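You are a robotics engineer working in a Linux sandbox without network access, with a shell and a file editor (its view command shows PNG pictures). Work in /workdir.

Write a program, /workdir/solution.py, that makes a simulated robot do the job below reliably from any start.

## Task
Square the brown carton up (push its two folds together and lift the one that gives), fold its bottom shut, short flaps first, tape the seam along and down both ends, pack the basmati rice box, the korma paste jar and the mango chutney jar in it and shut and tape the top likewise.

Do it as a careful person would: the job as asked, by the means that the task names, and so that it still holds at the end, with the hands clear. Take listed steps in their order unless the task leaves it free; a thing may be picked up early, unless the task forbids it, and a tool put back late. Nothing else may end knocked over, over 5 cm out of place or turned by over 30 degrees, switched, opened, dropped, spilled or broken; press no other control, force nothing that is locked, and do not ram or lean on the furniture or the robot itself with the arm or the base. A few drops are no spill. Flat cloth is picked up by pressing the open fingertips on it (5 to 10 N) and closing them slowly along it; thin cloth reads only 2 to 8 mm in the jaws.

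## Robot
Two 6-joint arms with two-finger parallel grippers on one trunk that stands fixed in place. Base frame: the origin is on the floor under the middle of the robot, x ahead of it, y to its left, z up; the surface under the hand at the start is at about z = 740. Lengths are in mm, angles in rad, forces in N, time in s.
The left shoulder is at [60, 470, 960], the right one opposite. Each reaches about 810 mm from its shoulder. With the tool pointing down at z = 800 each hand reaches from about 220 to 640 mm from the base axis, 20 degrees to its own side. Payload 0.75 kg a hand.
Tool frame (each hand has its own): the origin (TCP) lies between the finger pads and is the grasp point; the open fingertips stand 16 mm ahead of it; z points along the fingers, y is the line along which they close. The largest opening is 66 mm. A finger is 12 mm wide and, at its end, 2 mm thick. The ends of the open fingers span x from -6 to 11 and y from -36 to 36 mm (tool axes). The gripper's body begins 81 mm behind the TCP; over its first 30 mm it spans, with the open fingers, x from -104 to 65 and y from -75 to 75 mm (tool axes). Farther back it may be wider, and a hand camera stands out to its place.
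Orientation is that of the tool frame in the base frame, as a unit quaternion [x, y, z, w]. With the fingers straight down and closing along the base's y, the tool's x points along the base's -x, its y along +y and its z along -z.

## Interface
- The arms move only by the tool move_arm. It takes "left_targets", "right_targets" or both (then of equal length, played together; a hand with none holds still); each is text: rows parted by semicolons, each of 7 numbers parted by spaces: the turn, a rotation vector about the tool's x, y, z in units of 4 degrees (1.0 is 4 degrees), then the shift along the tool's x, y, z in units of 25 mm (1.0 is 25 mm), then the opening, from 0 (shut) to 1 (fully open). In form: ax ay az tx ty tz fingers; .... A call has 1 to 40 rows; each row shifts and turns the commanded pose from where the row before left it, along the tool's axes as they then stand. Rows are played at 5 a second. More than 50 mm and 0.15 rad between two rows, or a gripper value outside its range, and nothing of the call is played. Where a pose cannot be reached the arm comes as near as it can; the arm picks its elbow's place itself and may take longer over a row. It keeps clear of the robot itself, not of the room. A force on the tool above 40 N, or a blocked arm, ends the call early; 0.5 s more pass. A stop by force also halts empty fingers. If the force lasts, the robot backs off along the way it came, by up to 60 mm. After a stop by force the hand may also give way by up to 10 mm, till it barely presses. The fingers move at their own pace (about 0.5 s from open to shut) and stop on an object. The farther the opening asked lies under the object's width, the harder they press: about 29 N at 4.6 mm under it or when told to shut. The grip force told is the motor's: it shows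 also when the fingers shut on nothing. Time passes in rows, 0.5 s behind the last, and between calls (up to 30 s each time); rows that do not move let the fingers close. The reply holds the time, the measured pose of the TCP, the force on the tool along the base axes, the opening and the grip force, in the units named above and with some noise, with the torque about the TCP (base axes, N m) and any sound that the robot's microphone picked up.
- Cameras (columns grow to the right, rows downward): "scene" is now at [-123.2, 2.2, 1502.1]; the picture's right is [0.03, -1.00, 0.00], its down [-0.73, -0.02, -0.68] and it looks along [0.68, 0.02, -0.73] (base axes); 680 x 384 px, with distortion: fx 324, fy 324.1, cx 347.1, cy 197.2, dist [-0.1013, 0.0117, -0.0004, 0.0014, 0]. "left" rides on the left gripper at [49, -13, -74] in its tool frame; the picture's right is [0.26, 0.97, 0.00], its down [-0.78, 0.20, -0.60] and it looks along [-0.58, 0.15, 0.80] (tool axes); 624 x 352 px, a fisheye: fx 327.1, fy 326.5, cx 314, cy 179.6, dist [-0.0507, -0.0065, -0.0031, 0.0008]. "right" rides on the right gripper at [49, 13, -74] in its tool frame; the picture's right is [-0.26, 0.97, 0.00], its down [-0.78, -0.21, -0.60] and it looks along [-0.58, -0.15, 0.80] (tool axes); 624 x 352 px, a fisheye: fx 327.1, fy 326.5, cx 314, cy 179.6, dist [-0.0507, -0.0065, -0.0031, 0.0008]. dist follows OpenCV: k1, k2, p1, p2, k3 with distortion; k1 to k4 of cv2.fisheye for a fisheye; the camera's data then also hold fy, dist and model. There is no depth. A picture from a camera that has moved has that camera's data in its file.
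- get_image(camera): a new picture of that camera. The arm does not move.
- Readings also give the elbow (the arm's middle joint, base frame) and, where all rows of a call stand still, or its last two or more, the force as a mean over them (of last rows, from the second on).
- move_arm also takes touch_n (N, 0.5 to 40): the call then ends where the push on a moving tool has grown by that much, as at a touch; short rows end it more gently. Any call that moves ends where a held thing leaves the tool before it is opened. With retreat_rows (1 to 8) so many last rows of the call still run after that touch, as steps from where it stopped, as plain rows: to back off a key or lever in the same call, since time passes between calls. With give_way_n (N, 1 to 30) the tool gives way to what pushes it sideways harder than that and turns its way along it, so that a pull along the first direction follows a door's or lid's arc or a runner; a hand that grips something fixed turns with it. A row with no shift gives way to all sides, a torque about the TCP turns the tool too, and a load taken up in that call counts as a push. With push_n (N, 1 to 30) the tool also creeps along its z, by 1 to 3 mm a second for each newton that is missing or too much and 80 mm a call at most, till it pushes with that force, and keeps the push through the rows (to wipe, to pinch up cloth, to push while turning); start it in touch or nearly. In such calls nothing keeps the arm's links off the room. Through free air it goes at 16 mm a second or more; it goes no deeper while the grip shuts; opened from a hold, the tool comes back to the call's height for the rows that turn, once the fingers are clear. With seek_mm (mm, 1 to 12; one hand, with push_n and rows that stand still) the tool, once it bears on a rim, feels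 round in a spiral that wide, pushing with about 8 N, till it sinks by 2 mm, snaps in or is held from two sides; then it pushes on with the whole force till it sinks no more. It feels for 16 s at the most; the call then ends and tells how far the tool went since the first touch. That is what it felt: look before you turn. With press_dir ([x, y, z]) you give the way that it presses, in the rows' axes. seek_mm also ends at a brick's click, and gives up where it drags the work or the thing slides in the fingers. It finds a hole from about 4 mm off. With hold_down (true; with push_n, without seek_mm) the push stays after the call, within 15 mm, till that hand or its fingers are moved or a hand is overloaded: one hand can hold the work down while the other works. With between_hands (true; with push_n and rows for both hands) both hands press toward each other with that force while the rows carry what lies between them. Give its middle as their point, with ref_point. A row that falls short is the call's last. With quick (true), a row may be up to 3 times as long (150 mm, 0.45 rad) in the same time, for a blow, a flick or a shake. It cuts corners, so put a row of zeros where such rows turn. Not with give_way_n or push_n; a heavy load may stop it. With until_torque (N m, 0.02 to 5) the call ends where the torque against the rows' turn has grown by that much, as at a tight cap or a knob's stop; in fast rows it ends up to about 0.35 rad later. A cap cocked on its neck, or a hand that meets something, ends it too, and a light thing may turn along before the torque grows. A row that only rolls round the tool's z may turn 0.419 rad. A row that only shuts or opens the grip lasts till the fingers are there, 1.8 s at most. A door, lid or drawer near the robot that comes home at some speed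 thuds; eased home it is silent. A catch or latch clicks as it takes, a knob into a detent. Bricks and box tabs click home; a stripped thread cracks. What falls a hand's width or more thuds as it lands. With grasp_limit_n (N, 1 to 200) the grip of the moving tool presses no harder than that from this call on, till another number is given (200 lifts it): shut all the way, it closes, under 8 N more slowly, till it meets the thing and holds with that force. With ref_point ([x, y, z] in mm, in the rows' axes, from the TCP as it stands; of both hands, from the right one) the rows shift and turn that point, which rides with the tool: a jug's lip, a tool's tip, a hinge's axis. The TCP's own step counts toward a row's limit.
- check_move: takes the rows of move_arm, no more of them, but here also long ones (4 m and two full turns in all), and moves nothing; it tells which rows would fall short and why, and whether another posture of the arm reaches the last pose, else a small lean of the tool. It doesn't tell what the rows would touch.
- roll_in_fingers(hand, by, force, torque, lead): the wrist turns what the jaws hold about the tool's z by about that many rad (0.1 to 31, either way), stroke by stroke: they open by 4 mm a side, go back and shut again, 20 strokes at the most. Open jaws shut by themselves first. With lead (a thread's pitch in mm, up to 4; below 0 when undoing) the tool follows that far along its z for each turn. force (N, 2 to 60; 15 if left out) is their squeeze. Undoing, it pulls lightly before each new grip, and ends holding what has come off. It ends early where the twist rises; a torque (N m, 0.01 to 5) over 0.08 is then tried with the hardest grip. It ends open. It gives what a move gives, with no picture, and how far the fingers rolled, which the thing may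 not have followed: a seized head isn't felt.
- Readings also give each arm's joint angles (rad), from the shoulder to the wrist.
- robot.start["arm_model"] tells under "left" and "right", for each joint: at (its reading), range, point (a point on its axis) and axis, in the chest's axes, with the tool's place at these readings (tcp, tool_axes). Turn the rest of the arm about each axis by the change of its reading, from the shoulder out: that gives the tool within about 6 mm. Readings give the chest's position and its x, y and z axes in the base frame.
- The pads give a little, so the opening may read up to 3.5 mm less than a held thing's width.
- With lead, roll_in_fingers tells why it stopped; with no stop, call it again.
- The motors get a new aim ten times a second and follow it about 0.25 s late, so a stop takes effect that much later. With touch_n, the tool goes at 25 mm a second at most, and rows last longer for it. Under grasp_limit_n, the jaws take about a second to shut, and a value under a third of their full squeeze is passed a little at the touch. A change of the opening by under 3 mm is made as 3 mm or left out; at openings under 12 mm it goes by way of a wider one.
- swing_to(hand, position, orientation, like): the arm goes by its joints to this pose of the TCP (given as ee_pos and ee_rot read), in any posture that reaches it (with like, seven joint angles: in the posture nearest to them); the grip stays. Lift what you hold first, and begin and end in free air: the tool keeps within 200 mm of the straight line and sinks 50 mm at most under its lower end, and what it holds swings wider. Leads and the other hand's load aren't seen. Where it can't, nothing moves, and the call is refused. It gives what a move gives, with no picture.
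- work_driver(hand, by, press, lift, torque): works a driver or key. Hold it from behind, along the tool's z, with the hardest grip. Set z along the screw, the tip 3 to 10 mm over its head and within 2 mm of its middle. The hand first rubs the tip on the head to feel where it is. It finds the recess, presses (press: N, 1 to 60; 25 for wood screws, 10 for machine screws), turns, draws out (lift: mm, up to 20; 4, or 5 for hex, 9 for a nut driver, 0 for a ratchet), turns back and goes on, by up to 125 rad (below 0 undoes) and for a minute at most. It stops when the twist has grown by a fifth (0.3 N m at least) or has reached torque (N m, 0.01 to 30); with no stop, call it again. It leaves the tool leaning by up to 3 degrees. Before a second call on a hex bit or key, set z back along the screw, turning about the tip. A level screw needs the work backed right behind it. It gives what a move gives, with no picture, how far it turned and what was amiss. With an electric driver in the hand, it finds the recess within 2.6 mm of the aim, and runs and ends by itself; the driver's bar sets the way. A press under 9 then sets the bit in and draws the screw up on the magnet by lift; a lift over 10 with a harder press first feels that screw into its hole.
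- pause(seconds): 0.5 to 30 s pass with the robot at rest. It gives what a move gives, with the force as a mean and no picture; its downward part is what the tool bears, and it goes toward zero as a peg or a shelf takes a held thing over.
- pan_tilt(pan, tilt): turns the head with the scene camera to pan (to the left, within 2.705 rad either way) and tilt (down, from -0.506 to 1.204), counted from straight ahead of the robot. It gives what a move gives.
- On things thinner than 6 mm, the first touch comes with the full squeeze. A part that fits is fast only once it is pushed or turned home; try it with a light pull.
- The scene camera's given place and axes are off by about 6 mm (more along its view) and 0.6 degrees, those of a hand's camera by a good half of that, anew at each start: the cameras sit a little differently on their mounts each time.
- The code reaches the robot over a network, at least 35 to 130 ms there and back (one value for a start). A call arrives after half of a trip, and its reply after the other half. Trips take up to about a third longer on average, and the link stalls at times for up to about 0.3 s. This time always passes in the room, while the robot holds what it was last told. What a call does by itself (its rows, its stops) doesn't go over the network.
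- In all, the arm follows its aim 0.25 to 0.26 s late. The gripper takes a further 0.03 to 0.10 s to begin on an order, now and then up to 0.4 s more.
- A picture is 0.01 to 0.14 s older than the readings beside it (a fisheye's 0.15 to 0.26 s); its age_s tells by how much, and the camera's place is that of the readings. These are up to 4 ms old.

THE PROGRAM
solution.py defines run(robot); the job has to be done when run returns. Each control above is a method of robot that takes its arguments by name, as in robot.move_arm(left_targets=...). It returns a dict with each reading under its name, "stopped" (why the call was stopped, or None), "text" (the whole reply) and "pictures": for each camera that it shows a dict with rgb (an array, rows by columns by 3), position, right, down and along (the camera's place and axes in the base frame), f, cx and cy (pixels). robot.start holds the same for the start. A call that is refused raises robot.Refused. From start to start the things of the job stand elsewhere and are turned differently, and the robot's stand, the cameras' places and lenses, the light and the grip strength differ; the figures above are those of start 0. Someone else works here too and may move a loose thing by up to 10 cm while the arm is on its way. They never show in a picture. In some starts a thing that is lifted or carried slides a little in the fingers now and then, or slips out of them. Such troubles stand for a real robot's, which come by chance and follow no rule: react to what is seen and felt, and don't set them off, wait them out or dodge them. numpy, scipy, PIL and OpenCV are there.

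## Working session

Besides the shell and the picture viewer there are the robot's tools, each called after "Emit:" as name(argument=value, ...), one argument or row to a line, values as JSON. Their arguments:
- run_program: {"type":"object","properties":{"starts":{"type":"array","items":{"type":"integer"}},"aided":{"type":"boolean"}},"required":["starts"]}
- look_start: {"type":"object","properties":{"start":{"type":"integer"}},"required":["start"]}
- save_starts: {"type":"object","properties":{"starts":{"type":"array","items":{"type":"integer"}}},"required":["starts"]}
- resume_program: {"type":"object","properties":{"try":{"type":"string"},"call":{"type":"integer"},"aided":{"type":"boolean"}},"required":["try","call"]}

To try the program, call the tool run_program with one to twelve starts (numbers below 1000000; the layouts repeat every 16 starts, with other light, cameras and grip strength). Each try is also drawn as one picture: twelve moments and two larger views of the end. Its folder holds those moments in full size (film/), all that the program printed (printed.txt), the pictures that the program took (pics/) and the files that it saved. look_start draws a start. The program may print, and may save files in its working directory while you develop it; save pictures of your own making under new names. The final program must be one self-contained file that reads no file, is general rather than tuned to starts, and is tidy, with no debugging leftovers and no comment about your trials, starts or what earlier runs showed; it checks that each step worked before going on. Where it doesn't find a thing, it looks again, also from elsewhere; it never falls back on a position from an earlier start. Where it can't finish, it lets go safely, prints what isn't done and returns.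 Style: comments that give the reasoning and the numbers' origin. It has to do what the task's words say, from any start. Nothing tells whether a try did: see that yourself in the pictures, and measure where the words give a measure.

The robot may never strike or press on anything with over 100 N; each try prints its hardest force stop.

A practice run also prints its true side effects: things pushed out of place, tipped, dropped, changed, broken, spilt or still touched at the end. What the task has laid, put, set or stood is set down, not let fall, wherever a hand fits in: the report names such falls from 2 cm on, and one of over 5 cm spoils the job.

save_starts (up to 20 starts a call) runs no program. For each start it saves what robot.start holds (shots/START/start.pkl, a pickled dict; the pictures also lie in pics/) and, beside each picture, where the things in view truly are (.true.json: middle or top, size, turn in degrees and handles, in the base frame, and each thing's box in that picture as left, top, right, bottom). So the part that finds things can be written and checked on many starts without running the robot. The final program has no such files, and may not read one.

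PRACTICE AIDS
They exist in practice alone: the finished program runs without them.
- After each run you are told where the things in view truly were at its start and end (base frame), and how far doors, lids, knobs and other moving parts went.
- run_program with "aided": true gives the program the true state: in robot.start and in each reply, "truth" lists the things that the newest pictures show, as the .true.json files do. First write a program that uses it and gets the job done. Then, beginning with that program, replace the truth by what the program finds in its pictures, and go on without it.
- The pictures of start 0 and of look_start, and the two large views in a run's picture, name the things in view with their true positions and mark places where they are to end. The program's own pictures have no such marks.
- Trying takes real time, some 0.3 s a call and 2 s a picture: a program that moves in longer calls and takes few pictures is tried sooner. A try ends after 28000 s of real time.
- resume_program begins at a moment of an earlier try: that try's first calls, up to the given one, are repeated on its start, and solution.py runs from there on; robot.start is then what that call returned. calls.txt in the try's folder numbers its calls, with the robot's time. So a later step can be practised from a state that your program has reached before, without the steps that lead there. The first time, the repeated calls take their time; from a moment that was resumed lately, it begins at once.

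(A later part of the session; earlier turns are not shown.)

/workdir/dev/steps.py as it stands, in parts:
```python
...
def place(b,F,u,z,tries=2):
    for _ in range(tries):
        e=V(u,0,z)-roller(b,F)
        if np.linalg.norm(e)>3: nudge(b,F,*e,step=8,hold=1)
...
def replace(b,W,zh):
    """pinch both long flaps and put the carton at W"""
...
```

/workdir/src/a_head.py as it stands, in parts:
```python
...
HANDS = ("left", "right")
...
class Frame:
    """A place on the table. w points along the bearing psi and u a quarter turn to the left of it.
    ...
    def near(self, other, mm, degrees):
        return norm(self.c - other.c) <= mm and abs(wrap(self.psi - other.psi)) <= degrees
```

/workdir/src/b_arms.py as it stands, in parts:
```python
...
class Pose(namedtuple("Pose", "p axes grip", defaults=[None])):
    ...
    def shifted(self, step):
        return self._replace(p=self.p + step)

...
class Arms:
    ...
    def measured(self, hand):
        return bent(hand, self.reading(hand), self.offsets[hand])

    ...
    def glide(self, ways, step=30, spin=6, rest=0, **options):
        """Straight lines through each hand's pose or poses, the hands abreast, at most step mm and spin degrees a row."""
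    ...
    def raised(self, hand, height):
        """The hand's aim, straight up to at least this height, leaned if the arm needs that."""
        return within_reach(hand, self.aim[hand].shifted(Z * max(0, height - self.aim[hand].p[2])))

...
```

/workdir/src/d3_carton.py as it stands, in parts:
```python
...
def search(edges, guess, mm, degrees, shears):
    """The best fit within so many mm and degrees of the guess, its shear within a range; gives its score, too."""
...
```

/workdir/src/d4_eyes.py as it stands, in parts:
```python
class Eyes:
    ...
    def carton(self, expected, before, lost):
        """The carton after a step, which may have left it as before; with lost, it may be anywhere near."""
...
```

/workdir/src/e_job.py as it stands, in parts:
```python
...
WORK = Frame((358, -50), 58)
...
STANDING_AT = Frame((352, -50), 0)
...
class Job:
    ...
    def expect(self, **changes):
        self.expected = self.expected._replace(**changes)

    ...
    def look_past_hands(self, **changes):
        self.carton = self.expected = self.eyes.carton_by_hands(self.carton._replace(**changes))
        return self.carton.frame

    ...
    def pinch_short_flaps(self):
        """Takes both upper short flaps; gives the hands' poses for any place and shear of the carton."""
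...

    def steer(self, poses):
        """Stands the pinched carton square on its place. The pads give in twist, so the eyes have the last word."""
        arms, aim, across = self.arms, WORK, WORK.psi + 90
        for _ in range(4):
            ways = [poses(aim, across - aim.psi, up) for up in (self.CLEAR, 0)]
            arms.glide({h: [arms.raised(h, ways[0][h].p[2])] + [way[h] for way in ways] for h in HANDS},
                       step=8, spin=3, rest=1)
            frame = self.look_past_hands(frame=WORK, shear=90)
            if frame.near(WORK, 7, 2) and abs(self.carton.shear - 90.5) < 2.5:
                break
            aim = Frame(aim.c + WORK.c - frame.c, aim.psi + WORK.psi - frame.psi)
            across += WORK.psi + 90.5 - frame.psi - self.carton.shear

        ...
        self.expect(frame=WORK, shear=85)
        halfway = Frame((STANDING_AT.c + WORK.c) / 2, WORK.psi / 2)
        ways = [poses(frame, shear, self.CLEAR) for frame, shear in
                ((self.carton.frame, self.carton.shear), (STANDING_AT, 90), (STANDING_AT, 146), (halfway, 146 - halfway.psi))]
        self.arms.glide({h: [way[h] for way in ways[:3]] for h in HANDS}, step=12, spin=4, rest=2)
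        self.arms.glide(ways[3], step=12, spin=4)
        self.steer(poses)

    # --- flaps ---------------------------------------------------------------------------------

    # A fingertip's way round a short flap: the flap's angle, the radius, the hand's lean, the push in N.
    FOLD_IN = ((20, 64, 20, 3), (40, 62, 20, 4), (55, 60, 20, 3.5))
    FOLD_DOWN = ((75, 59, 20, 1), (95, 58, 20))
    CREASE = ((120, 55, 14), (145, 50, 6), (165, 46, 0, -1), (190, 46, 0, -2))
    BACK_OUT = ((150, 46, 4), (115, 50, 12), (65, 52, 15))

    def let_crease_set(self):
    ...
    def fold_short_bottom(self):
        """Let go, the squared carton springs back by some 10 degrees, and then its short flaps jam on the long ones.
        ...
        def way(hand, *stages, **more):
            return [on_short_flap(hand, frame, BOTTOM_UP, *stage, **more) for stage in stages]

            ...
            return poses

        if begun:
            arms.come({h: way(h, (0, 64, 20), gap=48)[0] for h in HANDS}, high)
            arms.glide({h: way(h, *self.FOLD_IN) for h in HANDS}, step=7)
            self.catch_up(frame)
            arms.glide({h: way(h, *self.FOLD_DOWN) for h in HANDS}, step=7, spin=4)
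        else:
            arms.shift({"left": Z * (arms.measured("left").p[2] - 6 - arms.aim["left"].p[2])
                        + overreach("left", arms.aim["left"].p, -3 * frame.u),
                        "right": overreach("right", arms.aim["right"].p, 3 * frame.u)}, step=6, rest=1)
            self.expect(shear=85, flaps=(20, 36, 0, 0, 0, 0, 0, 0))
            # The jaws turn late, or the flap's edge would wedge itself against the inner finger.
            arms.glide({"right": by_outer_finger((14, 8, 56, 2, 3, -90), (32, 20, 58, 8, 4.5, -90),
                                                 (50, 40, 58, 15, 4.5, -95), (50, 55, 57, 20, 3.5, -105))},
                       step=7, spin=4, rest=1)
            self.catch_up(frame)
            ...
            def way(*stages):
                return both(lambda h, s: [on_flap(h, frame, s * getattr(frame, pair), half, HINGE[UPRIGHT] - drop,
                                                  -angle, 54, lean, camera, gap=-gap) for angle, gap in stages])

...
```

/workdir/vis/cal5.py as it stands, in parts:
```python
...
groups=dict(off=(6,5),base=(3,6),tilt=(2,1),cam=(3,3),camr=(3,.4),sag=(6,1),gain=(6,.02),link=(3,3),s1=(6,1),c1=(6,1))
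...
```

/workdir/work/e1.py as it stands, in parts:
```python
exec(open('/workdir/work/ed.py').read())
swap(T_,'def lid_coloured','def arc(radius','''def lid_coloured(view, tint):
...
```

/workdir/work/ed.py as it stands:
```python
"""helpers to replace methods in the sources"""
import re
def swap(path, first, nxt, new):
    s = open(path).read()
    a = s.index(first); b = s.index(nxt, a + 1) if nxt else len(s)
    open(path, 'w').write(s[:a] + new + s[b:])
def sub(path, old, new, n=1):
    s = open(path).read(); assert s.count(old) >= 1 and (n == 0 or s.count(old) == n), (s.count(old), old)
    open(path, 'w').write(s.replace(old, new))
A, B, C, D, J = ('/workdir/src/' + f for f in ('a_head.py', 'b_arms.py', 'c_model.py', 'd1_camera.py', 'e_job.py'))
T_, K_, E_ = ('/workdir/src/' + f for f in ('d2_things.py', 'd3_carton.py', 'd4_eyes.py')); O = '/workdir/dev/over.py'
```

```bash
cd /workdir && W=200 ./sl 82 8 8 154 | head -34; W=200 ./sl 93 6 6 154 | sed -n 5,22p
```

```text
== 8 fold_short_bottom @154 t=286 real 295
 [156] l [282 151 1022] e[-2 3 -6] F[-5 7 -2] w52.1 | r [272 -245 1022] e[-3 -3 -6] F[-4 -5 -2] w52.4 | (350,-54) 0 lw=40
 [157] l [348 58 1021] e[1 0 -7] F[-9 13 -6] w52.1 | r [348 -165 1020] e[-1 -4 -8] F[-6 -6 -4] w52.4 | (350,-54) 0 lw=40
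 [158] carton_by_hands 0.8s: bottom up [349.5 -53.1] psi 2.0 sh 40 flaps [0 0 0 0 0 0 0 0] | err [0.9 -0.3] 1.5 true sh 40 [0 0 0 -1 -1 0 1 0] tilt 0
 [159] l [347 59 967] e[0 1 -16] F[10 -14 1] w52.1 | r [349 -163 980] e[-1 -1 -3] F[2 0 4] w52.4 | (350,-54) 0 lw=40
 [160] l [346 60 967] e[-1 2 -16] F[2 -4 0] w2.3 | r [349 -163 980] e[0 -1 -3] F[2 3 5] w2.7 | (349,-54) 1 lw=41
 [161] l [339 52 989] e[-13 -8 -12] F[-5 3 -3] w2.7 | r [356 -163 995] e[4 -3 -6] F[1 -1 0] w3.0 | (349,-57) 4 t2 lw=135
 [162] l [300 45 983] e[-1 -1 -18] F[9 -17 3] w2.3 | r [405 -146 994] e[-3 0 -7] F[-9 -8 -4] w2.7 | (356,-53) 28 t1 lbf=2 lw=118
 [163] l [261 7 980] e[-3 -1 -3] F[-1 -2 5] w2.3 | r [450 -109 982] e[-2 0 -1] F[-9 -8 2] w2.7 | (357,-50) 57 t4 ftf=2 lw=89 rbf=2
 [164] carton_by_hands 0.6s: bottom up [360.5 -47.5] psi 57.3 sh 93 flaps [0 0 0 0 0 0 0 0] | err [-1.5 3.5] 0.1 true sh 89 [-1 2 0 -1 -1 0 2 0] tilt 4
 [165] l [258 5 979] e[-4 0 -4] F[1 -4 6] w2.3 | r [448 -108 980] e[-1 2 -3] F[6 6 9] w2.7 | (353,-53) 58 t3 ftf=6 lw=86 rbf=2
 [166] carton_by_hands 0.6s: bottom up [358. -49.4] psi 58.9 sh 91 flaps [0 0 0 0 0 0 0 0] | err [-2.3 5.1] 0.9 true sh 86 [-1 2 0 -1 -1 0 6 0] tilt 3
 [167] l [254 5 971] e[-13 -2 -2] F[-6 6 5] w2.7 | r [445 -105 979] e[3 -3 -4] F[6 7 8] w2.7 | (351,-53) 59 t1 ftf=7 lbf=2 lw=84
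 [168] r [408 -78 968] e[17 -16 -4] F[-6 -13 2] w50.2 | (351,-51) 61 bbf=-3 lbf=4 lw=83 rbf=42
 [169] r [410 -73 961] e[17 -15 5] F[3 -5 11] w47.9 | (351,-50) 61 bbf=-6 lbf=4 lw=83 rbf=53
 [170] l [252 5 961] e[0 2 -11] F[5 -9 2] w39.5 | r [409 -73 960] e[-1 0 4] F[-8 -8 7] w46.7 | (350,-50) 61 bbf=-6 lw=83 rbf=53
 [171] l [253 5 1023] e[1 1 -14] F[-3 7 -6] w39.5 | (350,-50) 61 bbf=-6 lw=83 rbf=53
 [172] l [181 137 1031] e[1 -1 -6] F[2 -9 2] | (350,-50) 61 bbf=-6 lw=83 rbf=54
 [173] l [215 35 991] e[-3 0 -1] F[0 -1 5] | (350,-49) 61 bbf=-6 lw=83 rbf=54
 [174] l [294 -11 963] e[-12 0 -5] F[-9 14 3] | (354,-52) 61 t2 bbf=-5 fbf=-6 lbf=59 lw=84 rbf=58
 >>[175] stopped in row 11 (right hand): the force on the tool passed its limit at 40 N (the readings are from after the stop); the commanded pose is now the measured one
 [175] l [305 -22 947] e[-3 -3 23] F[1 3 1] | r [417 -81 954] e[9 -1 33] F[-8 -7 0] w55.9 | (361,-61) 61 bbf=-4 btf=-3 fbf=-7 ftf=4 lbf=72 lw=86 rbf=65
fold_short_bottom: stopped in row 11 (right hand): the force on the tool passed its limit at 40 N (the readings are from after the stop); the commanded pose is now the measured one
!! [175] stopped in row 11 (right hand): the force on the tool passed its limit at 40 N (the readings are from after the stop); the commanded pose is now the measured one :: play:290 < glide:304 < fol
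 [177] l [302 -23 1030] e[-3 -1 -10] F[-1 2 -5] | (360,-61) 61 bbf=-4 btf=-2 fbf=-6 ftf=3 lbf=37 lw=86 rbf=64
 [178] r [418 -81 957] e[0 0 3] F[-9 -8 -2] w64.6 | (370,-28) 47 fbf=-6 lbf=37 lw=86 rbf=39
 [179] r [417 -81 1026] e[-1 0 -14] F[1 2 -4] w64.6 | (369,-28) 47 fbf=-6 lbf=37 lw=86 rbf=36
 [180] l [302 470 1056] e[-3 492 16] F[8 0 3] | 
 [181] r [301 -469 1057] e[-117 -388 17] F[6 1 3] w64.6 | 
-- @181
 carton score 770.13
 [182] carton 15.0s: bottom up [363.9 -25.8] psi 48.7 sh 84 flaps [36 40 0 0 0 0 0 0] | err [5.8 -1.5] 1.7 true sh 86 [37 36 -6 -2 -1 0 1 -1] tilt 0
 [122] l [338 53 970] e[-4 -1 -13] F[5 -8 3] w52.1 | r [347 -168 981] e[1 -2 -2] F[0 0 4] w51.7 | (340,-53) 1 lw=42
 [123] l [339 54 970] e[-3 0 -13] F[7 -9 6] w2.5 | r [348 -168 980] e[1 -2 -3] F[0 0 3] w2.5 | (339,-56) 2 lw=41 rbf=2
 [124] l [339 53 988] e[-13 -7 -13] F[2 -7 4] w3.1 | r [354 -164 995] e[2 -4 -6] F[-3 -4 -2] w3.4 | (345,-54) 4 t1 lw=135
 [125] l [299 43 982] e[-3 -3 -19] F[8 -16 1] w2.5 | r [406 -147 994] e[-2 -1 -7] F[-10 -8 -4] w2.5 | (350,-50) 29 t1 lbf=3 lw=116
 [126] l [260 7 977] e[-5 -2 -6] F[1 -2 5] w2.5 | r [450 -108 981] e[-1 0 -2] F[-11 -9 1] w2.5 | (352,-47) 58 t2 lw=89
 [127] carton_by_hands 0.6s: bottom up [355. -46.6] psi 58.0 sh 87 flaps [0 0 0 0 0 0 0 0] | err [-2.6 2.3] -0.2 true sh 89 [0 1 0 0 0 0 1 0] tilt 2
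 [128] l [263 3 977] e[-5 -2 -6] F[0 -2 5] w2.5 | r [453 -111 980] e[-2 0 -3] F[-5 -2 3] w2.5 | (354,-51) 58 t2 lw=93
 [129] carton_by_hands 0.5s: bottom up [358. -51.2] psi 57.6 sh 90 flaps [0 0 0 0 0 0 0 0] | err [-3.6 2.2] -0.4 true sh 93 [0 1 0 0 0 0 1 0] tilt 2
 [130] l [263 3 970] e[-11 -4 -1] F[1 -7 14] w2.5 | r [452 -110 980] e[6 -7 -3] F[2 0 5] w2.5 | (354,-53) 58 ftf=2 lbf=3 lw=92
 [131] r [409 -77 966] e[16 -15 -6] F[-6 -13 -1] w51.0 | (350,-52) 58 t1 ftf=2 lbf=8 lw=92 rbf=54
 [132] r [410 -74 952] e[16 -15 -4] F[-4 -10 1] w48.5 | (353,-53) 58 ftf=3 lbf=3 lw=92 rbf=70
 [133] l [259 2 964] e[-3 0 -6] F[1 -2 4] w39.7 | r [409 -75 951] e[-1 -1 -5] F[-11 -9 0] w47.9 | (352,-53) 58 ftf=2 lw=92 rbf=70
 [134] l [259 1 1018] e[-3 -1 -19] F[-2 4 -4] w39.7 | (351,-54) 58 ftf=2 lw=92 rbf=70
 [135] l [181 138 1027] e[-1 -2 -10] F[2 -8 2] | (351,-54) 58 ftf=2 lw=92 rbf=70
 [136] l [219 36 986] e[-1 -1 -6] F[0 -1 5] | (351,-54) 58 ftf=2 lw=92 rbf=70
 [137] l [292 -15 960] e[-15 -4 -8] F[-7 12 0] | (356,-61) 58 ftf=4 lbf=52 lw=87 rbf=70
 [138] l [302 -24 921] e[-6 -4 -3] F[0 0 7] | r [406 -81 908] e[-2 2 -13] F[12 11 3] | (355,-56) 60 lbf=100 lw=88 rbf=110
 [139] l [288 9 885] e[28 1 2] F[18 -21 10] | r [416 -80 875] e[-42 37 -7] F[-22 -3 2] | (352,-40) 59 t1 btf=8 ftf=-2 lbf=150 lw=88 rbf=149
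```

```bash
cd /workdir && python3 - <<'E'
exec(open('/workdir/work/ed.py').read())
swap(J,'    def steer(self, poses):','    # --- flaps ----','''    # The carton is moved this high above the table, on which the flaps that it stands on would catch and bend.
    CLEAR = 18

    def steer(self, poses, heights):
        """Stands the pinched carton square on its place. The pads give in twist, so the eyes have the last word."""
        arms, aim, across = self.arms, WORK, WORK.psi + 90
        for _ in range(4):
            arms.glide({h: [arms.raised(h, over.p[2]), over, over.shifted(Z * (heights[h] + 2 - over.p[2]))]
                        for h, over in poses(aim, across - aim.psi, self.CLEAR).items()}, step=8, spin=3, rest=1)
            frame = self.look_past_hands(frame=WORK, shear=90)
            if frame.near(WORK, 7, 2) and abs(self.carton.shear - 90.5) < 2.5:
                break
            aim = Frame(aim.c + WORK.c - frame.c, aim.psi + WORK.psi - frame.psi)
            across += WORK.psi + 90.5 - frame.psi - self.carton.shear

    def square(self):
        """Card springs back, so the corners are bent as far past square as they go."""
        arms, poses = self.arms, self.pinch_short_flaps()
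        heights = {h: arms.measured(h).p[2] for h in HANDS}
        self.expect(frame=WORK, shear=85)
        halfway = Frame((STANDING_AT.c + WORK.c) / 2, WORK.psi / 2)
        ways = [poses(frame, shear, self.CLEAR) for frame, shear in
                ((self.carton.frame, self.carton.shear), (STANDING_AT, 90), (STANDING_AT, 146))]
        arms.glide({h: [way[h] for way in ways] for h in HANDS}, step=12, spin=4, rest=2)
        arms.glide(poses(halfway, 146 - halfway.psi, self.CLEAR), step=12, spin=4)
        self.steer(poses, heights)

''')
sub(J,'''Z * (arms.measured("left").p[2] - 6 - arms.aim["left"].p[2])''','''Z * (arms.measured("left").p[2] - 2 - arms.aim["left"].p[2])''')
E
cat > work/sq2.py <<'E'
import sys,re,glob
for d in sorted(glob.glob('/workdir/runs/*')):
    n=int(d.split('/')[-1][:3])
    if n<int(sys.argv[1]): continue
    try: L=open(d+'/log.txt').read()
    except: continue
    m=re.search(r'== \d+ fold_short_bottom.*?(?=\n== |\Z)',L,re.S)
    if not m: continue
    ls=m.group(0).split('\n')
    idx=[i for i,l in enumerate(ls) if 'carton_by_hands' in l][1:]
    if not idx: continue
    o=[]
    for i in idx:
        m=re.search(r'sh (\d+) flaps.*true .*?sh (\d+).*tilt (\d+)',ls[i]); o.append('%s/%s t%s'%m.groups() if m else '?')
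    tail=[]
    for l in ls[idx[-1]+1:idx[-1]+9]:
        g=lambda k:(re.search(k+r'=(-?\d+)',l) or [0,'.'])[1]
        tail.append(f"{g('lw')},{g('rbf')}")
    e=re.search(r'l \[.*?\] e\[(.*?)\] F\[(.*?)\]',ls[idx[-1]+1])
    print(d.split('/')[-1].replace('_start','s'),' '.join(o),'||',e[1].split()[2],e[2].split()[2],'||',' '.join(tail[:5]+tail[7:]))
E
./bld stop=fold_long_bottom
```

```text
(no output)
```

Emit:
run_program(
  starts=[76,82,77,99,100,101,102,103],
  aided=true,
)

```text
start 76: the program ran to its end; ended at 802 s after 261 calls; force stops 0; side effects: none; picture: runs/155_start76/film.png
truly, at the start (base frame, mm): brown carton middle [445.0, -205.0, 742.0], turned -90.0 degrees; basmati rice box middle [308.0, 101.0, 773.0], turned 82.0 degrees; brown carton inside top [400.0, -205.0, 818.0], turned -90.0 degrees; korma paste jar middle [505.0, 160.0, 773.0], turned 32.0 degrees; mango chutney jar middle [455.0, 0.0, 773.0], turned -84.0 degrees; lid middle [455.0, 0.0, 802.0], turned -84.0 degrees; lid middle [505.0, 160.0, 802.0], turned 32.0 degrees; brown carton left bottom flap middle [360.0, -170.0, 748.0], turned to 0.0 degrees (shut 90.0, open 0.0); brown carton front bottom flap middle [356.0, -205.0, 742.0], turned to 0.0 degrees (shut 90.0, open 0.0); gold star middle [445.0, 245.0, 777.0], turned -90.0 degrees; brown carton left wall middle [445.0, -170.0, 748.0], turned to 2.0 degrees (shut 90.0, open 0.0); brown carton back bottom flap middle [356.0, -355.0, 751.0], turned to 0.0 degrees (shut 90.0, open 0.0); wooden bead middle [380.0, 306.0, 752.0], turned 90.0 degrees; brown carton back wall middle [445.0, -355.0, 751.0], turned to 178.0 degrees (shut 90.0, open 0.0); brown carton left top flap middle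 [530.0, -170.0, 748.0], turned to 0.0 degrees (shut 90.0, open 0.0); brown carton front top flap middle [534.0, -205.0, 742.0], turned to 0.0 degrees (shut 90.0, open 0.0)
truly, at the end (base frame, mm): brown carton middle [306.0, -106.0, 866.0], turned -33.0 degrees; basmati rice box middle [324.0, 241.0, 773.0], turned 134.0 degrees; brown carton inside top [348.0, -42.0, 911.0], turned -33.0 degrees; korma paste jar middle [505.0, 160.0, 773.0], turned 32.0 degrees; mango chutney jar middle [302.0, 373.0, 773.0], turned 3.0 degrees; lid middle [302.0, 373.0, 802.0], turned 3.0 degrees; wooden bead middle [380.0, 430.0, 752.0], turned 90.0 degrees; wooden bead middle [380.0, 368.0, 752.0], turned 90.0 degrees; wooden bead middle [442.0, 399.0, 752.0], turned 90.0 degrees; wooden bead middle [380.0, 306.0, 752.0], turned 90.0 degrees; wooden bead middle [442.0, 337.0, 752.0], turned 90.0 degrees; red tape gun middle [454.0, -621.0, 769.0], turned 10.0 degrees; red candle middle [532.0, 408.0, 773.0], turned 90.0 degrees; red tree stand middle [485.0, 610.0, 855.0], turned -90.0 degrees; brown carton front bottom flap middle [306.0, -106.0, 955.0], turned to -0.0 degrees (shut 90.0, open 0.0); white candle middle [532.0, 363.0, 773.0], turned 90.0 degrees
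truly, parts that move: brown carton left bottom flap turns from 90 (shut) to 0 (open) degrees: 0 at the start, 0 to 149.5 on the way, 98.6 at the end; brown carton front bottom flap turns from 90 (shut) to 0 (open) degrees: 0 at the start, 0 to 0.2 on the way, -0 at the end; brown carton left wall turns from 90 (shut) to 0 (open) degrees: 2 at the start, 2 to 135 on the way, 87.4 at the end; brown carton back bottom flap turns from 90 (shut) to 0 (open) degrees: 0 at the start, -2.9 to 0 on the way, -1.1 at the end; brown carton back wall turns from 90 (shut) to 0 (open) degrees: 178 at the start, 45 to 178 on the way, 92.6 at the end; brown carton left top flap turns from 90 (shut) to 0 (open) degrees: 0 at the start, -0.5 to 0 on the way, -0.4 at the end; brown carton front top flap turns from 90 (shut) to 0 (open) degrees: 0 at the start, -1.7 to 9 on the way, 1.4 at the end; brown carton back top flap turns from 90 (shut) to 0 (open) degrees: 0 at the start, -0.3 to 6.2 on the way, 0.9 at the end

start 82: the program ran to its end; ended at 391 s after 186 calls; force stops 0; side effects: none; picture: runs/155_start82/film.png
truly, at the start (base frame, mm): brown carton middle [401.0, -248.0, 742.0], turned -102.0 degrees; basmati rice box middle [400.0, 42.0, 773.0], turned 103.0 degrees; brown carton inside top [357.0, -239.0, 818.0], turned -102.0 degrees; korma paste jar middle [312.0, 194.0, 773.0], turned 125.0 degrees; mango chutney jar middle [545.0, 93.0, 773.0], turned -130.0 degrees; lid middle [312.0, 194.0, 802.0], turned 125.0 degrees; lid middle [545.0, 93.0, 802.0], turned -130.0 degrees; gold star middle [395.0, 245.0, 777.0], turned -90.0 degrees; brown carton left wall middle [408.0, -214.0, 748.0], turned to 2.0 degrees (shut 90.0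, open 0.0); brown carton left bottom flap middle [325.0, -196.0, 748.0], turned to 0.0 degrees (shut 90.0, open 0.0); brown carton front bottom flap middle [314.0, -229.0, 742.0], turned to 0.0 degrees (shut 90.0, open 0.0); red candle middle [482.0, 273.0, 773.0], turned 90.0 degrees; brown carton left top flap middle [491.0, -232.0, 748.0], turned to 0.0 degrees (shut 90.0, open 0.0); brown carton front top flap middle [487.0, -267.0, 742.0], turned to 0.0 degrees (shut 90.0, open 0.0); brown carton back wall middle [369.0, -395.0, 751.0], turned to 178.0 degrees (shut 90.0, open 0.0); wooden bead middle [330.0, 306.0, 752.0], turned 90.0 degrees
truly, at the end (base frame, mm): brown carton middle [310.0, -114.0, 866.0], turned -31.0 degrees; basmati rice box middle [516.0, 178.0, 773.0], turned 179.0 degrees; brown carton inside top [350.0, -49.0, 911.0], turned -31.0 degrees; korma paste jar middle [312.0, 194.0, 773.0], turned 125.0 degrees; mango chutney jar middle [275.0, 263.0, 773.0], turned -140.0 degrees; wooden bead middle [330.0, 430.0, 752.0], turned 90.0 degrees; wooden bead middle [330.0, 368.0, 752.0], turned 90.0 degrees; wooden bead middle [392.0, 399.0, 752.0], turned 90.0 degrees; lid middle [275.0, 263.0, 802.0], turned -140.0 degrees; red candle middle [482.0, 408.0, 773.0], turned 90.0 degrees; wooden bead middle [392.0, 337.0, 752.0], turned 90.0 degrees; wooden bead middle [330.0, 306.0, 752.0], turned 90.0 degrees; white candle middle [482.0, 363.0, 773.0], turned 90.0 degrees; red tree stand middle [435.0, 610.0, 855.0], turned -90.0 degrees; red tape gun middle [457.0, -618.0, 769.0], turned 9.0 degrees; red candle middle [527.0, 408.0, 773.0], turned 90.0 degrees
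truly, parts that move: brown carton left wall turns from 90 (shut) to 0 (open) degrees: 2 at the start, 2 to 135 on the way, 87.4 at the end; brown carton left bottom flap turns from 90 (shut) to 0 (open) degrees: 0 at the start, -0.1 to 150.2 on the way, 96.5 at the end; brown carton front bottom flap turns from 90 (shut) to 0 (open) degrees: 0 at the start, -1 to 0 on the way, -0.9 at the end; brown carton left top flap turns from 90 (shut) to 0 (open) degrees: 0 at the start, -0.6 to 0 on the way, -0.6 at the end; brown carton front top flap turns from 90 (shut) to 0 (open) degrees: 0 at the start, -2.2 to 9.9 on the way, 1.5 at the end; brown carton back wall turns from 90 (shut) to 0 (open) degrees: 178 at the start, 45 to 178 on the way, 92.6 at the end; brown carton back bottom flap turns from 90 (shut) to 0 (open) degrees: 0 at the start, -3 to 0 on the way, -1.3 at the end; brown carton back top flap turns from 90 (shut) to 0 (open) degrees: 0 at the start, -0.1 to 5.7 on the way, 0.7 at the end

start 77: the program ran to its end; ended at 311 s after 148 calls; force stops 0; side effects: none; picture: runs/155_start77/film.png
truly, at the start (base frame, mm): brown carton middle [445.0, -55.0, 742.0], turned -90.0 degrees; basmati rice box middle [524.0, 259.0, 773.0], turned -13.0 degrees; brown carton inside top [400.0, -55.0, 818.0], turned -90.0 degrees; korma paste jar middle [334.0, 209.0, 773.0], turned 10.0 degrees; mango chutney jar middle [411.0, 149.0, 773.0], turned 101.0 degrees; brown carton left bottom flap middle [360.0, -20.0, 748.0], turned to 0.0 degrees (shut 90.0, open 0.0); brown carton front bottom flap middle [356.0, -55.0, 742.0], turned to 0.0 degrees (shut 90.0, open 0.0); brown carton left wall middle [445.0, -20.0, 748.0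], turned to 2.0 degrees (shut 90.0, open 0.0); lid middle [334.0, 209.0, 802.0], turned 10.0 degrees; lid middle [411.0, 149.0, 802.0], turned 101.0 degrees; gold star middle [445.0, 395.0, 777.0], turned -90.0 degrees; brown carton back bottom flap middle [356.0, -205.0, 751.0], turned to 0.0 degrees (shut 90.0, open 0.0); brown carton back wall middle [445.0, -205.0, 751.0], turned to 178.0 degrees (shut 90.0, open 0.0); red candle middle [532.0, 423.0, 773.0], turned 90.0 degrees; brown carton left top flap middle [530.0, -20.0, 748.0], turned to 0.0 degrees (shut 90.0, open 0.0); brown carton front top flap middle [534.0, -55.0, 742.0], turned to 0.0 degrees (shut 90.0, open 0.0)
truly, at the end (base frame, mm): brown carton middle [308.0, -113.0, 866.0], turned -31.0 degrees; basmati rice box middle [524.0, 259.0, 773.0], turned -13.0 degrees; brown carton inside top [348.0, -47.0, 911.0], turned -31.0 degrees; korma paste jar middle [334.0, 209.0, 773.0], turned 10.0 degrees; mango chutney jar middle [300.0, 284.0, 773.0], turned 103.0 degrees; lid middle [300.0, 284.0, 802.0], turned 103.0 degrees; wooden bead middle [380.0, 456.0, 752.0], turned 90.0 degrees; wooden bead middle [380.0, 518.0, 752.0], turned 90.0 degrees; gold star middle [445.0, 395.0, 777.0], turned -90.0 degrees; wooden bead middle [380.0, 580.0, 752.0], turned 90.0 degrees; wooden bead middle [442.0, 487.0, 752.0], turned 90.0 degrees; red tape gun middle [454.0, -471.0, 769.0], turned 10.0 degrees; wooden bead middle [442.0, 549.0, 752.0], turned 90.0 degrees; lid middle [334.0, 209.0, 802.0], turned 10.0 degrees; white candle middle [532.0, 468.0, 773.0], turned 90.0 degrees; brown carton front bottom flap middle [307.0, -114.0, 955.0], turned to -1.4 degrees (shut 90.0, open 0.0)
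truly, parts that move: brown carton left bottom flap turns from 90 (shut) to 0 (open) degrees: 0 at the start, 0 to 151.1 on the way, 100.9 at the end; brown carton front bottom flap turns from 90 (shut) to 0 (open) degrees: 0 at the start, -1.6 to 0 on the way, -1.4 at the end; brown carton left wall turns from 90 (shut) to 0 (open) degrees: 2 at the start, 2 to 135 on the way, 87.4 at the end; brown carton back bottom flap turns from 90 (shut) to 0 (open) degrees: 0 at the start, -2.7 to 0 on the way, -0.5 at the end; brown carton back wall turns from 90 (shut) to 0 (open) degrees: 178 at the start, 45 to 178 on the way, 92.6 at the end; brown carton left top flap turns from 90 (shut) to 0 (open) degrees: 0 at the start, -0.5 to 0 on the way, -0.4 at the end; brown carton front top flap turns from 90 (shut) to 0 (open) degrees: 0 at the start, -2.3 to 8.6 on the way, 1.4 at the end; brown carton back top flap turns from 90 (shut) to 0 (open) degrees: 0 at the start, -0.5 to 6.9 on the way, 1.1 at the end

start 99: the program ran to its end; ended at 337 s after 166 calls; force stops 0; side effects: none; picture: runs/155_start99/film.png
truly, at the start (base frame, mm): brown carton middle [445.0, -55.0, 742.0], turned -90.0 degrees; basmati rice box middle [561.0, 149.0, 773.0], turned 129.0 degrees; brown carton inside top [400.0, -55.0, 818.0], turned -90.0 degrees; korma paste jar middle [395.0, 218.0, 773.0], turned 142.0 degrees; mango chutney jar middle [500.0, 273.0, 773.0], turned -144.0 degrees; lid middle [395.0, 218.0, 802.0], turned 142.0 degrees; lid middle [500.0, 273.0, 802.0], turned -144.0 degrees; gold star middle [445.0, 395.0, 777.0], turned -90.0 degrees; brown carton left bottom flap middle [360.0, -20.0, 748.0], turned to 0.0 degrees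 (shut 90.0, open 0.0); wooden bead middle [380.0, 456.0, 752.0], turned 90.0 degrees; brown carton front bottom flap middle [356.0, -55.0, 742.0], turned to 0.0 degrees (shut 90.0, open 0.0); red candle middle [532.0, 423.0, 773.0], turned 90.0 degrees; brown carton left wall middle [445.0, -20.0, 748.0], turned to 2.0 degrees (shut 90.0, open 0.0); wooden bead middle [442.0, 487.0, 752.0], turned 90.0 degrees; brown carton back bottom flap middle [356.0, -205.0, 751.0], turned to 0.0 degrees (shut 90.0, open 0.0); white candle middle [532.0, 468.0, 773.0], turned 90.0 degrees
truly, at the end (base frame, mm): brown carton middle [316.0, -120.0, 866.0], turned -29.0 degrees; basmati rice box middle [307.0, 334.0, 773.0], turned 90.0 degrees; brown carton inside top [353.0, -52.0, 911.0], turned -29.0 degrees; korma paste jar middle [333.0, 218.0, 773.0], turned 135.0 degrees; mango chutney jar middle [500.0, 273.0, 773.0], turned -144.0 degrees; wooden bead middle [380.0, 456.0, 752.0], turned 90.0 degrees; wooden bead middle [380.0, 518.0, 752.0], turned 90.0 degrees; gold star middle [445.0, 395.0, 777.0], turned -90.0 degrees; wooden bead middle [380.0, 580.0, 752.0], turned 90.0 degrees; wooden bead middle [442.0, 487.0, 752.0], turned 90.0 degrees; red tape gun middle [454.0, -471.0, 769.0], turned 10.0 degrees; wooden bead middle [442.0, 549.0, 752.0], turned 90.0 degrees; lid middle [333.0, 218.0, 802.0], turned 135.0 degrees; brown carton front bottom flap middle [316.0, -120.0, 955.0], turned to -0.5 degrees (shut 90.0, open 0.0); white candle middle [532.0, 468.0, 773.0], turned 90.0 degrees; red candle middle [532.0, 423.0, 773.0], turned 90.0 degrees
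truly, parts that move: brown carton left bottom flap turns from 90 (shut) to 0 (open) degrees: 0 at the start, -0.6 to 150 on the way, 91.1 at the end; brown carton front bottom flap turns from 90 (shut) to 0 (open) degrees: 0 at the start, -0.6 to 0.1 on the way, -0.5 at the end; brown carton left wall turns from 90 (shut) to 0 (open) degrees: 2 at the start, 2 to 135 on the way, 91.1 at the end; brown carton back bottom flap turns from 90 (shut) to 0 (open) degrees: 0 at the start, -2.9 to 0 on the way, -1.4 at the end; brown carton left top flap turns from 90 (shut) to 0 (open) degrees: 0 at the start, -0.7 to 0 on the way, -0.7 at the end; brown carton front top flap turns from 90 (shut) to 0 (open) degrees: 0 at the start, -1.7 to 7.9 on the way, 1.4 at the end; brown carton back wall turns from 90 (shut) to 0 (open) degrees: 178 at the start, 45 to 178 on the way, 88.9 at the end; brown carton back top flap turns from 90 (shut) to 0 (open) degrees: 0 at the start, -0.3 to 5.8 on the way, 0.5 at the end

start 100: the program ran to its end; ended at 371 s after 193 calls; force stops 0; side effects: none; picture: runs/155_start100/film.png
truly, at the start (base frame, mm): brown carton middle [416.0, -123.0, 742.0], turned -95.0 degrees; basmati rice box middle [576.0, 154.0, 773.0], turned -12.0 degrees; brown carton inside top [372.0, -120.0, 818.0], turned -95.0 degrees; korma paste jar middle [304.0, 58.0, 773.0], turned 22.0 degrees; mango chutney jar middle [403.0, 205.0, 773.0], turned -109.0 degrees; lid middle [403.0, 205.0, 802.0], turned -109.0 degrees; gold star middle [395.0, 345.0, 777.0], turned -90.0 degrees; lid middle [304.0, 58.0, 802.0], turned 22.0 degrees; red candle middle [482.0, 373.0, 773.0], turned 90.0 degrees; white candle middle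 [527.0, 373.0, 773.0], turned 90.0 degrees; white candle middle [482.0, 418.0, 773.0], turned 90.0 degrees; wooden bead middle [330.0, 406.0, 752.0], turned 90.0 degrees; brown carton left bottom flap middle [335.0, -81.0, 748.0], turned to 0.0 degrees (shut 90.0, open 0.0); wooden bead middle [392.0, 437.0, 752.0], turned 90.0 degrees; brown carton front bottom flap middle [328.0, -116.0, 742.0], turned to 0.0 degrees (shut 90.0, open 0.0); white candle middle [527.0, 418.0, 773.0], turned 90.0 degrees
truly, at the end (base frame, mm): brown carton middle [303.0, -116.0, 866.0], turned -34.0 degrees; basmati rice box middle [524.0, 180.0, 773.0], turned -88.0 degrees; brown carton inside top [345.0, -52.0, 911.0], turned -34.0 degrees; korma paste jar middle [284.0, 180.0, 773.0], turned 22.0 degrees; mango chutney jar middle [401.0, 237.0, 773.0], turned -101.0 degrees; wooden bead middle [330.0, 468.0, 752.0], turned 90.0 degrees; wooden bead middle [330.0, 406.0, 752.0], turned 90.0 degrees; wooden bead middle [330.0, 530.0, 752.0], turned 90.0 degrees; red tape gun middle [406.0, -518.0, 769.0], turned 11.0 degrees; wooden bead middle [392.0, 437.0, 752.0], turned 90.0 degrees; wooden bead middle [392.0, 499.0, 752.0], turned 90.0 degrees; gold star middle [395.0, 345.0, 777.0], turned -90.0 degrees; white candle middle [482.0, 463.0, 773.0], turned 90.0 degrees; red candle middle [482.0, 508.0, 773.0], turned 90.0 degrees; white candle middle [482.0, 418.0, 773.0], turned 90.0 degrees; red candle middle [482.0, 373.0, 773.0], turned 90.0 degrees
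truly, parts that move: brown carton left bottom flap turns from 90 (shut) to 0 (open) degrees: 0 at the start, 0 to 150.4 on the way, 100.2 at the end; brown carton front bottom flap turns from 90 (shut) to 0 (open) degrees: 0 at the start, -2.2 to 0.1 on the way, -1.4 at the end; brown carton left top flap turns from 90 (shut) to 0 (open) degrees: 0 at the start, -0.5 to 0 on the way, -0.5 at the end; brown carton left wall turns from 90 (shut) to 0 (open) degrees: 2 at the start, 2 to 135 on the way, 87.4 at the end; brown carton front top flap turns from 90 (shut) to 0 (open) degrees: 0 at the start, -2.4 to 9.1 on the way, 1.3 at the end; brown carton back wall turns from 90 (shut) to 0 (open) degrees: 178 at the start, 45 to 178 on the way, 92.6 at the end; brown carton back bottom flap turns from 90 (shut) to 0 (open) degrees: 0 at the start, -3 to 0 on the way, -0.8 at the end; brown carton back top flap turns from 90 (shut) to 0 (open) degrees: 0 at the start, -1.1 to 7.1 on the way, 0.9 at the end

start 101: the program ran to its end; ended at 427 s after 220 calls; force stops 0; side effects: none; picture: runs/155_start101/film.png
truly, at the start (base frame, mm): basmati rice box middle [664.0, 201.0, 773.0], turned -175.0 degrees; brown carton inside top [435.0, -70.0, 818.0], turned -108.0 degrees; korma paste jar middle [383.0, 107.0, 773.0], turned -79.0 degrees; mango chutney jar middle [548.0, 132.0, 773.0], turned 138.0 degrees; lid middle [383.0, 107.0, 802.0], turned -79.0 degrees; brown carton front bottom flap middle [393.0, -57.0, 742.0], turned to 0.0 degrees (shut 90.0, open 0.0); brown carton left bottom flap middle [407.0, -25.0, 748.0], turned to 0.0 degrees (shut 90.0, open 0.0); brown carton back bottom flap middle [347.0, -200.0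, 751.0], turned to 0.0 degrees (shut 90.0, open 0.0); brown carton left wall middle [488.0, -50.0, 748.0], turned to 2.0 degrees (shut 90.0, open 0.0); lid middle [548.0, 132.0, 802.0], turned 138.0 degrees; brown carton back wall middle [432.0, -227.0, 751.0], turned to 178.0 degrees (shut 90.0, open 0.0); brown carton left top flap middle [569.0, -76.0, 748.0], turned to 0.0 degrees (shut 90.0, open 0.0); brown carton front top flap middle [562.0, -111.0, 742.0], turned to 0.0 degrees (shut 90.0, open 0.0); gold star middle [495.0, 345.0, 777.0], turned -90.0 degrees; brown carton back top flap middle [517.0, -253.0, 751.0], turned to 0.0 degrees (shut 90.0, open 0.0); wooden bead middle [430.0, 406.0, 752.0], turned 90.0 degrees
truly, at the end (base frame, mm): brown carton middle [314.0, -120.0, 866.0], turned -28.0 degrees; basmati rice box middle [335.0, 320.0, 773.0], turned 89.0 degrees; brown carton inside top [350.0, -53.0, 911.0], turned -28.0 degrees; korma paste jar middle [373.0, 217.0, 773.0], turned -70.0 degrees; mango chutney jar middle [498.0, 212.0, 773.0], turned 135.0 degrees; wooden bead middle [430.0, 468.0, 752.0], turned 90.0 degrees; wooden bead middle [430.0, 406.0, 752.0], turned 90.0 degrees; wooden bead middle [430.0, 530.0, 752.0], turned 90.0 degrees; wooden bead middle [492.0, 437.0, 752.0], turned 90.0 degrees; wooden bead middle [492.0, 499.0, 752.0], turned 90.0 degrees; lid middle [373.0, 217.0, 802.0], turned -70.0 degrees; gold star middle [495.0, 345.0, 777.0], turned -90.0 degrees; brown carton front bottom flap middle [313.0, -121.0, 955.0], turned to -1.4 degrees (shut 90.0, open 0.0); red tape gun middle [501.0, -506.0, 769.0], turned 21.0 degrees; white candle middle [582.0, 463.0, 773.0], turned 90.0 degrees; red candle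 middle [582.0, 508.0, 773.0], turned 90.0 degrees
truly, parts that move: brown carton front bottom flap turns from 90 (shut) to 0 (open) degrees: 0 at the start, -1.5 to 0.1 on the way, -1.4 at the end; brown carton left bottom flap turns from 90 (shut) to 0 (open) degrees: 0 at the start, 0 to 149.8 on the way, 90.9 at the end; brown carton back bottom flap turns from 90 (shut) to 0 (open) degrees: 0 at the start, -3.4 to 0 on the way, -1.4 at the end; brown carton left wall turns from 90 (shut) to 0 (open) degrees: 2 at the start, 2 to 135 on the way, 88.8 at the end; brown carton back wall turns from 90 (shut) to 0 (open) degrees: 178 at the start, 45 to 178 on the way, 91.2 at the end; brown carton left top flap turns from 90 (shut) to 0 (open) degrees: 0 at the start, -0.4 to 0 on the way, -0.4 at the end; brown carton front top flap turns from 90 (shut) to 0 (open) degrees: 0 at the start, -1.9 to 4.7 on the way, 1.4 at the end; brown carton back top flap turns from 90 (shut) to 0 (open) degrees: 0 at the start, -0.1 to 5 on the way, 0.9 at the end

start 102: the program ran to its end; ended at 347 s after 164 calls; force stops 0; side effects: none; picture: runs/155_start102/film.png
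truly, at the start (base frame, mm): brown carton middle [445.0, -205.0, 742.0], turned -90.0 degrees; basmati rice box middle [490.0, -28.0, 773.0], turned -100.0 degrees; brown carton inside top [400.0, -205.0, 818.0], turned -90.0 degrees; korma paste jar middle [604.0, 99.0, 773.0], turned 142.0 degrees; mango chutney jar middle [493.0, 167.0, 773.0], turned 62.0 degrees; lid middle [493.0, 167.0, 802.0], turned 62.0 degrees; brown carton back wall middle [445.0, -355.0, 751.0], turned to 178.0 degrees (shut 90.0, open 0.0); brown carton back bottom flap middle [356.0, -355.0, 751.0], turned to 0.0 degrees (shut 90.0, open 0.0); brown carton back top flap middle [534.0, -355.0, 751.0], turned to 0.0 degrees (shut 90.0, open 0.0); brown carton left wall middle [445.0, -170.0, 748.0], turned to 2.0 degrees (shut 90.0, open 0.0); brown carton front bottom flap middle [356.0, -205.0, 742.0], turned to 0.0 degrees (shut 90.0, open 0.0); gold star middle [445.0, 245.0, 777.0], turned -90.0 degrees; brown carton front top flap middle [534.0, -205.0, 742.0], turned to 0.0 degrees (shut 90.0, open 0.0); brown carton left bottom flap middle [360.0, -170.0, 748.0], turned to 0.0 degrees (shut 90.0, open 0.0); brown carton left top flap middle [530.0, -170.0, 748.0], turned to 0.0 degrees (shut 90.0, open 0.0); lid middle [604.0, 99.0, 802.0], turned 142.0 degrees
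truly, at the end (base frame, mm): brown carton middle [311.0, -114.0, 866.0], turned -28.0 degrees; basmati rice box middle [328.0, 247.0, 773.0], turned -43.0 degrees; brown carton inside top [346.0, -46.0, 911.0], turned -28.0 degrees; korma paste jar middle [298.0, 363.0, 773.0], turned 93.0 degrees; mango chutney jar middle [493.0, 167.0, 773.0], turned 62.0 degrees; lid middle [298.0, 363.0, 802.0], turned 93.0 degrees; wooden bead middle [380.0, 430.0, 752.0], turned 90.0 degrees; wooden bead middle [380.0, 368.0, 752.0], turned 90.0 degrees; wooden bead middle [442.0, 399.0, 752.0], turned 90.0 degrees; wooden bead middle [380.0, 306.0, 752.0], turned 90.0 degrees; wooden bead middle [442.0, 337.0, 752.0], turned 90.0 degrees; brown carton front bottom flap middle [310.0, -114.0, 955.0], turned to -0.8 degrees (shut 90.0, open 0.0); red tape gun middle [454.0, -621.0, 769.0], turned 10.0 degrees; red candle middle [532.0, 408.0, 773.0], turned 90.0 degrees; red tree stand middle [485.0, 610.0, 855.0], turned -90.0 degrees; white candle middle [532.0, 363.0, 773.0], turned 90.0 degrees
truly, parts that move: brown carton back wall turns from 90 (shut) to 0 (open) degrees: 178 at the start, 45 to 178 on the way, 90.3 at the end; brown carton back bottom flap turns from 90 (shut) to 0 (open) degrees: 0 at the start, -3.6 to 0 on the way, -1.4 at the end; brown carton back top flap turns from 90 (shut) to 0 (open) degrees: 0 at the start, 0 to 6.6 on the way, 0.9 at the end; brown carton left wall turns from 90 (shut) to 0 (open) degrees: 2 at the start, 2 to 135 on the way, 89.7 at the end; brown carton front bottom flap turns from 90 (shut) to 0 (open) degrees: 0 at the start, -0.8 to 0.1 on the way, -0.8 at the end; brown carton front top flap turns from 90 (shut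) to 0 (open) degrees: 0 at the start, -1.7 to 3.9 on the way, 1.5 at the end; brown carton left bottom flap turns from 90 (shut) to 0 (open) degrees: 0 at the start, 0 to 150.2 on the way, 91.2 at the end; brown carton left top flap turns from 90 (shut) to 0 (open) degrees: 0 at the start, -0.2 to 0 on the way, -0.2 at the end

start 103: the program ran to its end; ended at 403 s after 200 calls; force stops 0; side effects: none; picture: runs/155_start103/film.png
truly, at the start (base frame, mm): brown carton middle [395.0, -205.0, 742.0], turned -90.0 degrees; basmati rice box middle [560.0, 41.0, 773.0], turned 42.0 degrees; brown carton inside top [350.0, -205.0, 818.0], turned -90.0 degrees; korma paste jar middle [353.0, 42.0, 773.0], turned 1.0 degrees; mango chutney jar middle [447.0, 156.0, 773.0], turned -149.0 degrees; lid middle [353.0, 42.0, 802.0], turned 1.0 degrees; lid middle [447.0, 156.0, 802.0], turned -149.0 degrees; gold star middle [395.0, 245.0, 777.0], turned -90.0 degrees; brown carton left bottom flap middle [310.0, -170.0, 748.0], turned to 0.0 degrees (shut 90.0, open 0.0); brown carton front bottom flap middle [306.0, -205.0, 742.0], turned to 0.0 degrees (shut 90.0, open 0.0); brown carton left wall middle [395.0, -170.0, 748.0], turned to 2.0 degrees (shut 90.0, open 0.0); red candle middle [482.0, 273.0, 773.0], turned 90.0 degrees; wooden bead middle [330.0, 306.0, 752.0], turned 90.0 degrees; brown carton back bottom flap middle [306.0, -355.0, 751.0], turned to 0.0 degrees (shut 90.0, open 0.0); brown carton left top flap middle [480.0, -170.0, 748.0], turned to 0.0 degrees (shut 90.0, open 0.0); brown carton front top flap middle [484.0, -205.0, 742.0], turned to 0.0 degrees (shut 90.0, open 0.0)
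truly, at the end (base frame, mm): brown carton middle [304.0, -114.0, 866.0], turned -31.0 degrees; basmati rice box middle [255.0, 294.0, 773.0], turned -90.0 degrees; brown carton inside top [344.0, -48.0, 911.0], turned -31.0 degrees; korma paste jar middle [503.0, 167.0, 773.0], turned 15.0 degrees; mango chutney jar middle [278.0, 182.0, 773.0], turned -157.0 degrees; wooden bead middle [330.0, 430.0, 752.0], turned 90.0 degrees; wooden bead middle [330.0, 368.0, 752.0], turned 90.0 degrees; wooden bead middle [392.0, 399.0, 752.0], turned 90.0 degrees; wooden bead middle [392.0, 337.0, 752.0], turned 90.0 degrees; red candle middle [482.0, 408.0, 773.0], turned 90.0 degrees; wooden bead middle [330.0, 306.0, 752.0], turned 90.0 degrees; red tape gun middle [404.0, -621.0, 769.0], turned 10.0 degrees; red tree stand middle [435.0, 610.0, 855.0], turned -90.0 degrees; white candle middle [482.0, 363.0, 773.0], turned 90.0 degrees; brown carton front bottom flap middle [304.0, -114.0, 955.0], turned to -0.5 degrees (shut 90.0, open 0.0); red candle middle [527.0, 408.0, 773.0], turned 90.0 degrees
truly, parts that move: brown carton left bottom flap turns from 90 (shut) to 0 (open) degrees: 0 at the start, 0 to 149.9 on the way, 100.6 at the end; brown carton front bottom flap turns from 90 (shut) to 0 (open) degrees: 0 at the start, -0.5 to 0.6 on the way, -0.5 at the end; brown carton left wall turns from 90 (shut) to 0 (open) degrees: 2 at the start, 2 to 135 on the way, 87.4 at the end; brown carton back bottom flap turns from 90 (shut) to 0 (open) degrees: 0 at the start, -3 to 0 on the way, -0.5 at the end; brown carton left top flap turns from 90 (shut) to 0 (open) degrees: 0 at the start, -0.7 to 0 on the way, -0.6 at the end; brown carton front top flap turns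 from 90 (shut) to 0 (open) degrees: 0 at the start, -1.9 to 4.3 on the way, 1.3 at the end; brown carton back wall turns from 90 (shut) to 0 (open) degrees: 178 at the start, 45 to 178 on the way, 92.6 at the end; brown carton back top flap turns from 90 (shut) to 0 (open) degrees: 0 at the start, -0.1 to 4.7 on the way, 0.9 at the end
```

```bash
cd /workdir; ./st; python3 work/sq.py 155; echo; python3 work/sq2.py 150
```

```text
## 155_start76 1:calibrate 2:room 3:room 4:fetch 5:open_up 6:stand_up 7:short 8:short 9:short 10:short 11:short 12:short 13:short 14:short 15:short 
!! END [260] GiveUp('too many tries at fold short bottom') :: count:1311 < count:2314
## 155_start77 1:calibrate 2:room 3:fetch 4:open_up 5:stand_up 6:short enough 
## 155_start82 1:calibrate 2:room 3:room 4:fetch 5:fetch 6:open_up 7:stand_up 8:short enough 
## 155_start99 1:calibrate 2:room 3:room 4:fetch 5:open_up 6:stand_up 7:short enough 
   [4] carton EYE-OFF [ 2.1 11.9] -0.3
## 155_start100 1:calibrate 2:room 3:room 4:right_good 5:room 6:fetch 7:open_up 8:stand_up 9:short enough 
!! [67] the rice box is not under the hand :: good_under_hand:1115 < pick:1364 < make_room:1495
## 155_start101 1:calibrate 2:room 3:room 4:room 5:fetch 6:fetch 7:fetch 8:open_up 9:stand_up 10:short enough 
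## 155_start102 1:calibrate 2:room 3:room 4:fetch 5:open_up 6:stand_up 7:short enough 
## 155_start103 1:calibrate 2:room 3:room 4:room 5:fetch 6:fetch 7:open_up 8:stand_up 9:short enough 
155s100 T1 F9 r2 | 155s101 T2 F5 r2 | 155s102 T1 F7 r2 | 155s103 T1 F5 r2 | 155s76 T2 F9 r3 | 155s77 T2 F9 r2 | 155s82 T2 F10 r4 | 155s99 T3 F8 r3 | 
150s43 90/92 t0 88/92 t0 || 6 20 || 91,. 91,56 92,71 88,66 88,66 87,68
150s64 90/92 t1 || 3 16 || 91,. 90,54 90,68 88,65 88,65 87,66
150s72 91/92 t2 || -2 11 || 90,. 89,61 89,72 87,72 87,72 87,72
150s73 89/91 t0 || 4 18 || 90,. 90,56 90,72 88,68 88,68 87,69
150s74 88/89 t0 88/89 t0 92/93 t0 || 6 22 || 93,. 92,59 92,73 87,71 87,71 87,72
150s76 88/91 t1 89/91 t1 || 3 17 || 91,. 90,62 92,75 87,76 87,76 87,77
150s77 89/91 t1 || 3 16 || 90,. 90,52 91,70 89,63 89,63 87,64
150s79 88/90 t0 || 4 18 || 89,. 89,55 89,69 88,66 88,66 87,68
153s82 91/93 t2 90/91 t2 || -2 10 || 91,. 90,48 90,67 88,66 88,66 87,66
153s85 88/91 t2 || -1 14 || 89,. 87,58 87,73 87,74 87,74 87,75
154s76 86/88 t3 91/92 t2 || -2 7 || 90,. 90,60 90,72 90,72 90,72 87,73
154s82 93/89 t4 91/86 t3 || -2 5 || 84,. 83,42 83,53 83,53 83,53 84,58
154s93 87/89 t2 90/93 t2 || -1 14 || 92,. 92,54 92,70 92,70 92,70 87,70
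154s94 88/88 t2 || 0 9 || 87,. 87,54 86,65 87,66 87,66 86,66
154s95 86/88 t2 89/92 t2 || -2 6 || 91,. 91,59 91,72 91,73 91,73 87,73
154s96 89/90 t0 || 3 15 || 91,. 90,59 90,71 90,73 90,73 87,74
154s97 89/91 t0 || 6 19 || 91,. 92,57 92,72 92,72 92,72 87,73
154s98 93/89 t3 || -3 4 || 88,. 87,44 86,60 86,62 86,62 86,64
155s100 85/88 t0 92/94 t0 || 2 15 || 94,. 94,54 94,65 93,66 93,66 87,67
155s101 85/88 t0 92/94 t0 || 2 15 || 94,. 91,57 91,70 90,68 90,68 87,69
155s102 85/88 t0 92/93 t0 || 2 16 || 93,. 92,58 92,70 92,73 92,73 87,73
155s103 87/90 t0 92/93 t0 || 2 16 || 93,. 93,59 93,73 93,73 93,73 87,74
155s76 84/87 t0 91/92 t0 91/93 t0 || 2 13 || 93,. 93,58 92,71 92,74 92,74 87,75
155s77 86/88 t0 91/93 t0 || 2 13 || 93,. 93,55 93,68 93,69 93,69 87,71
155s82 82/87 t0 94/96 t0 93/95 t0 91/92 t0 || 2 16 || 92,. 93,56 93,71 93,71 93,71 87,73
155s99 86/88 t0 93/94 t0 89/92 t0 || 2 15 || 92,. 91,59 91,72 91,73 91,73 87,74
```

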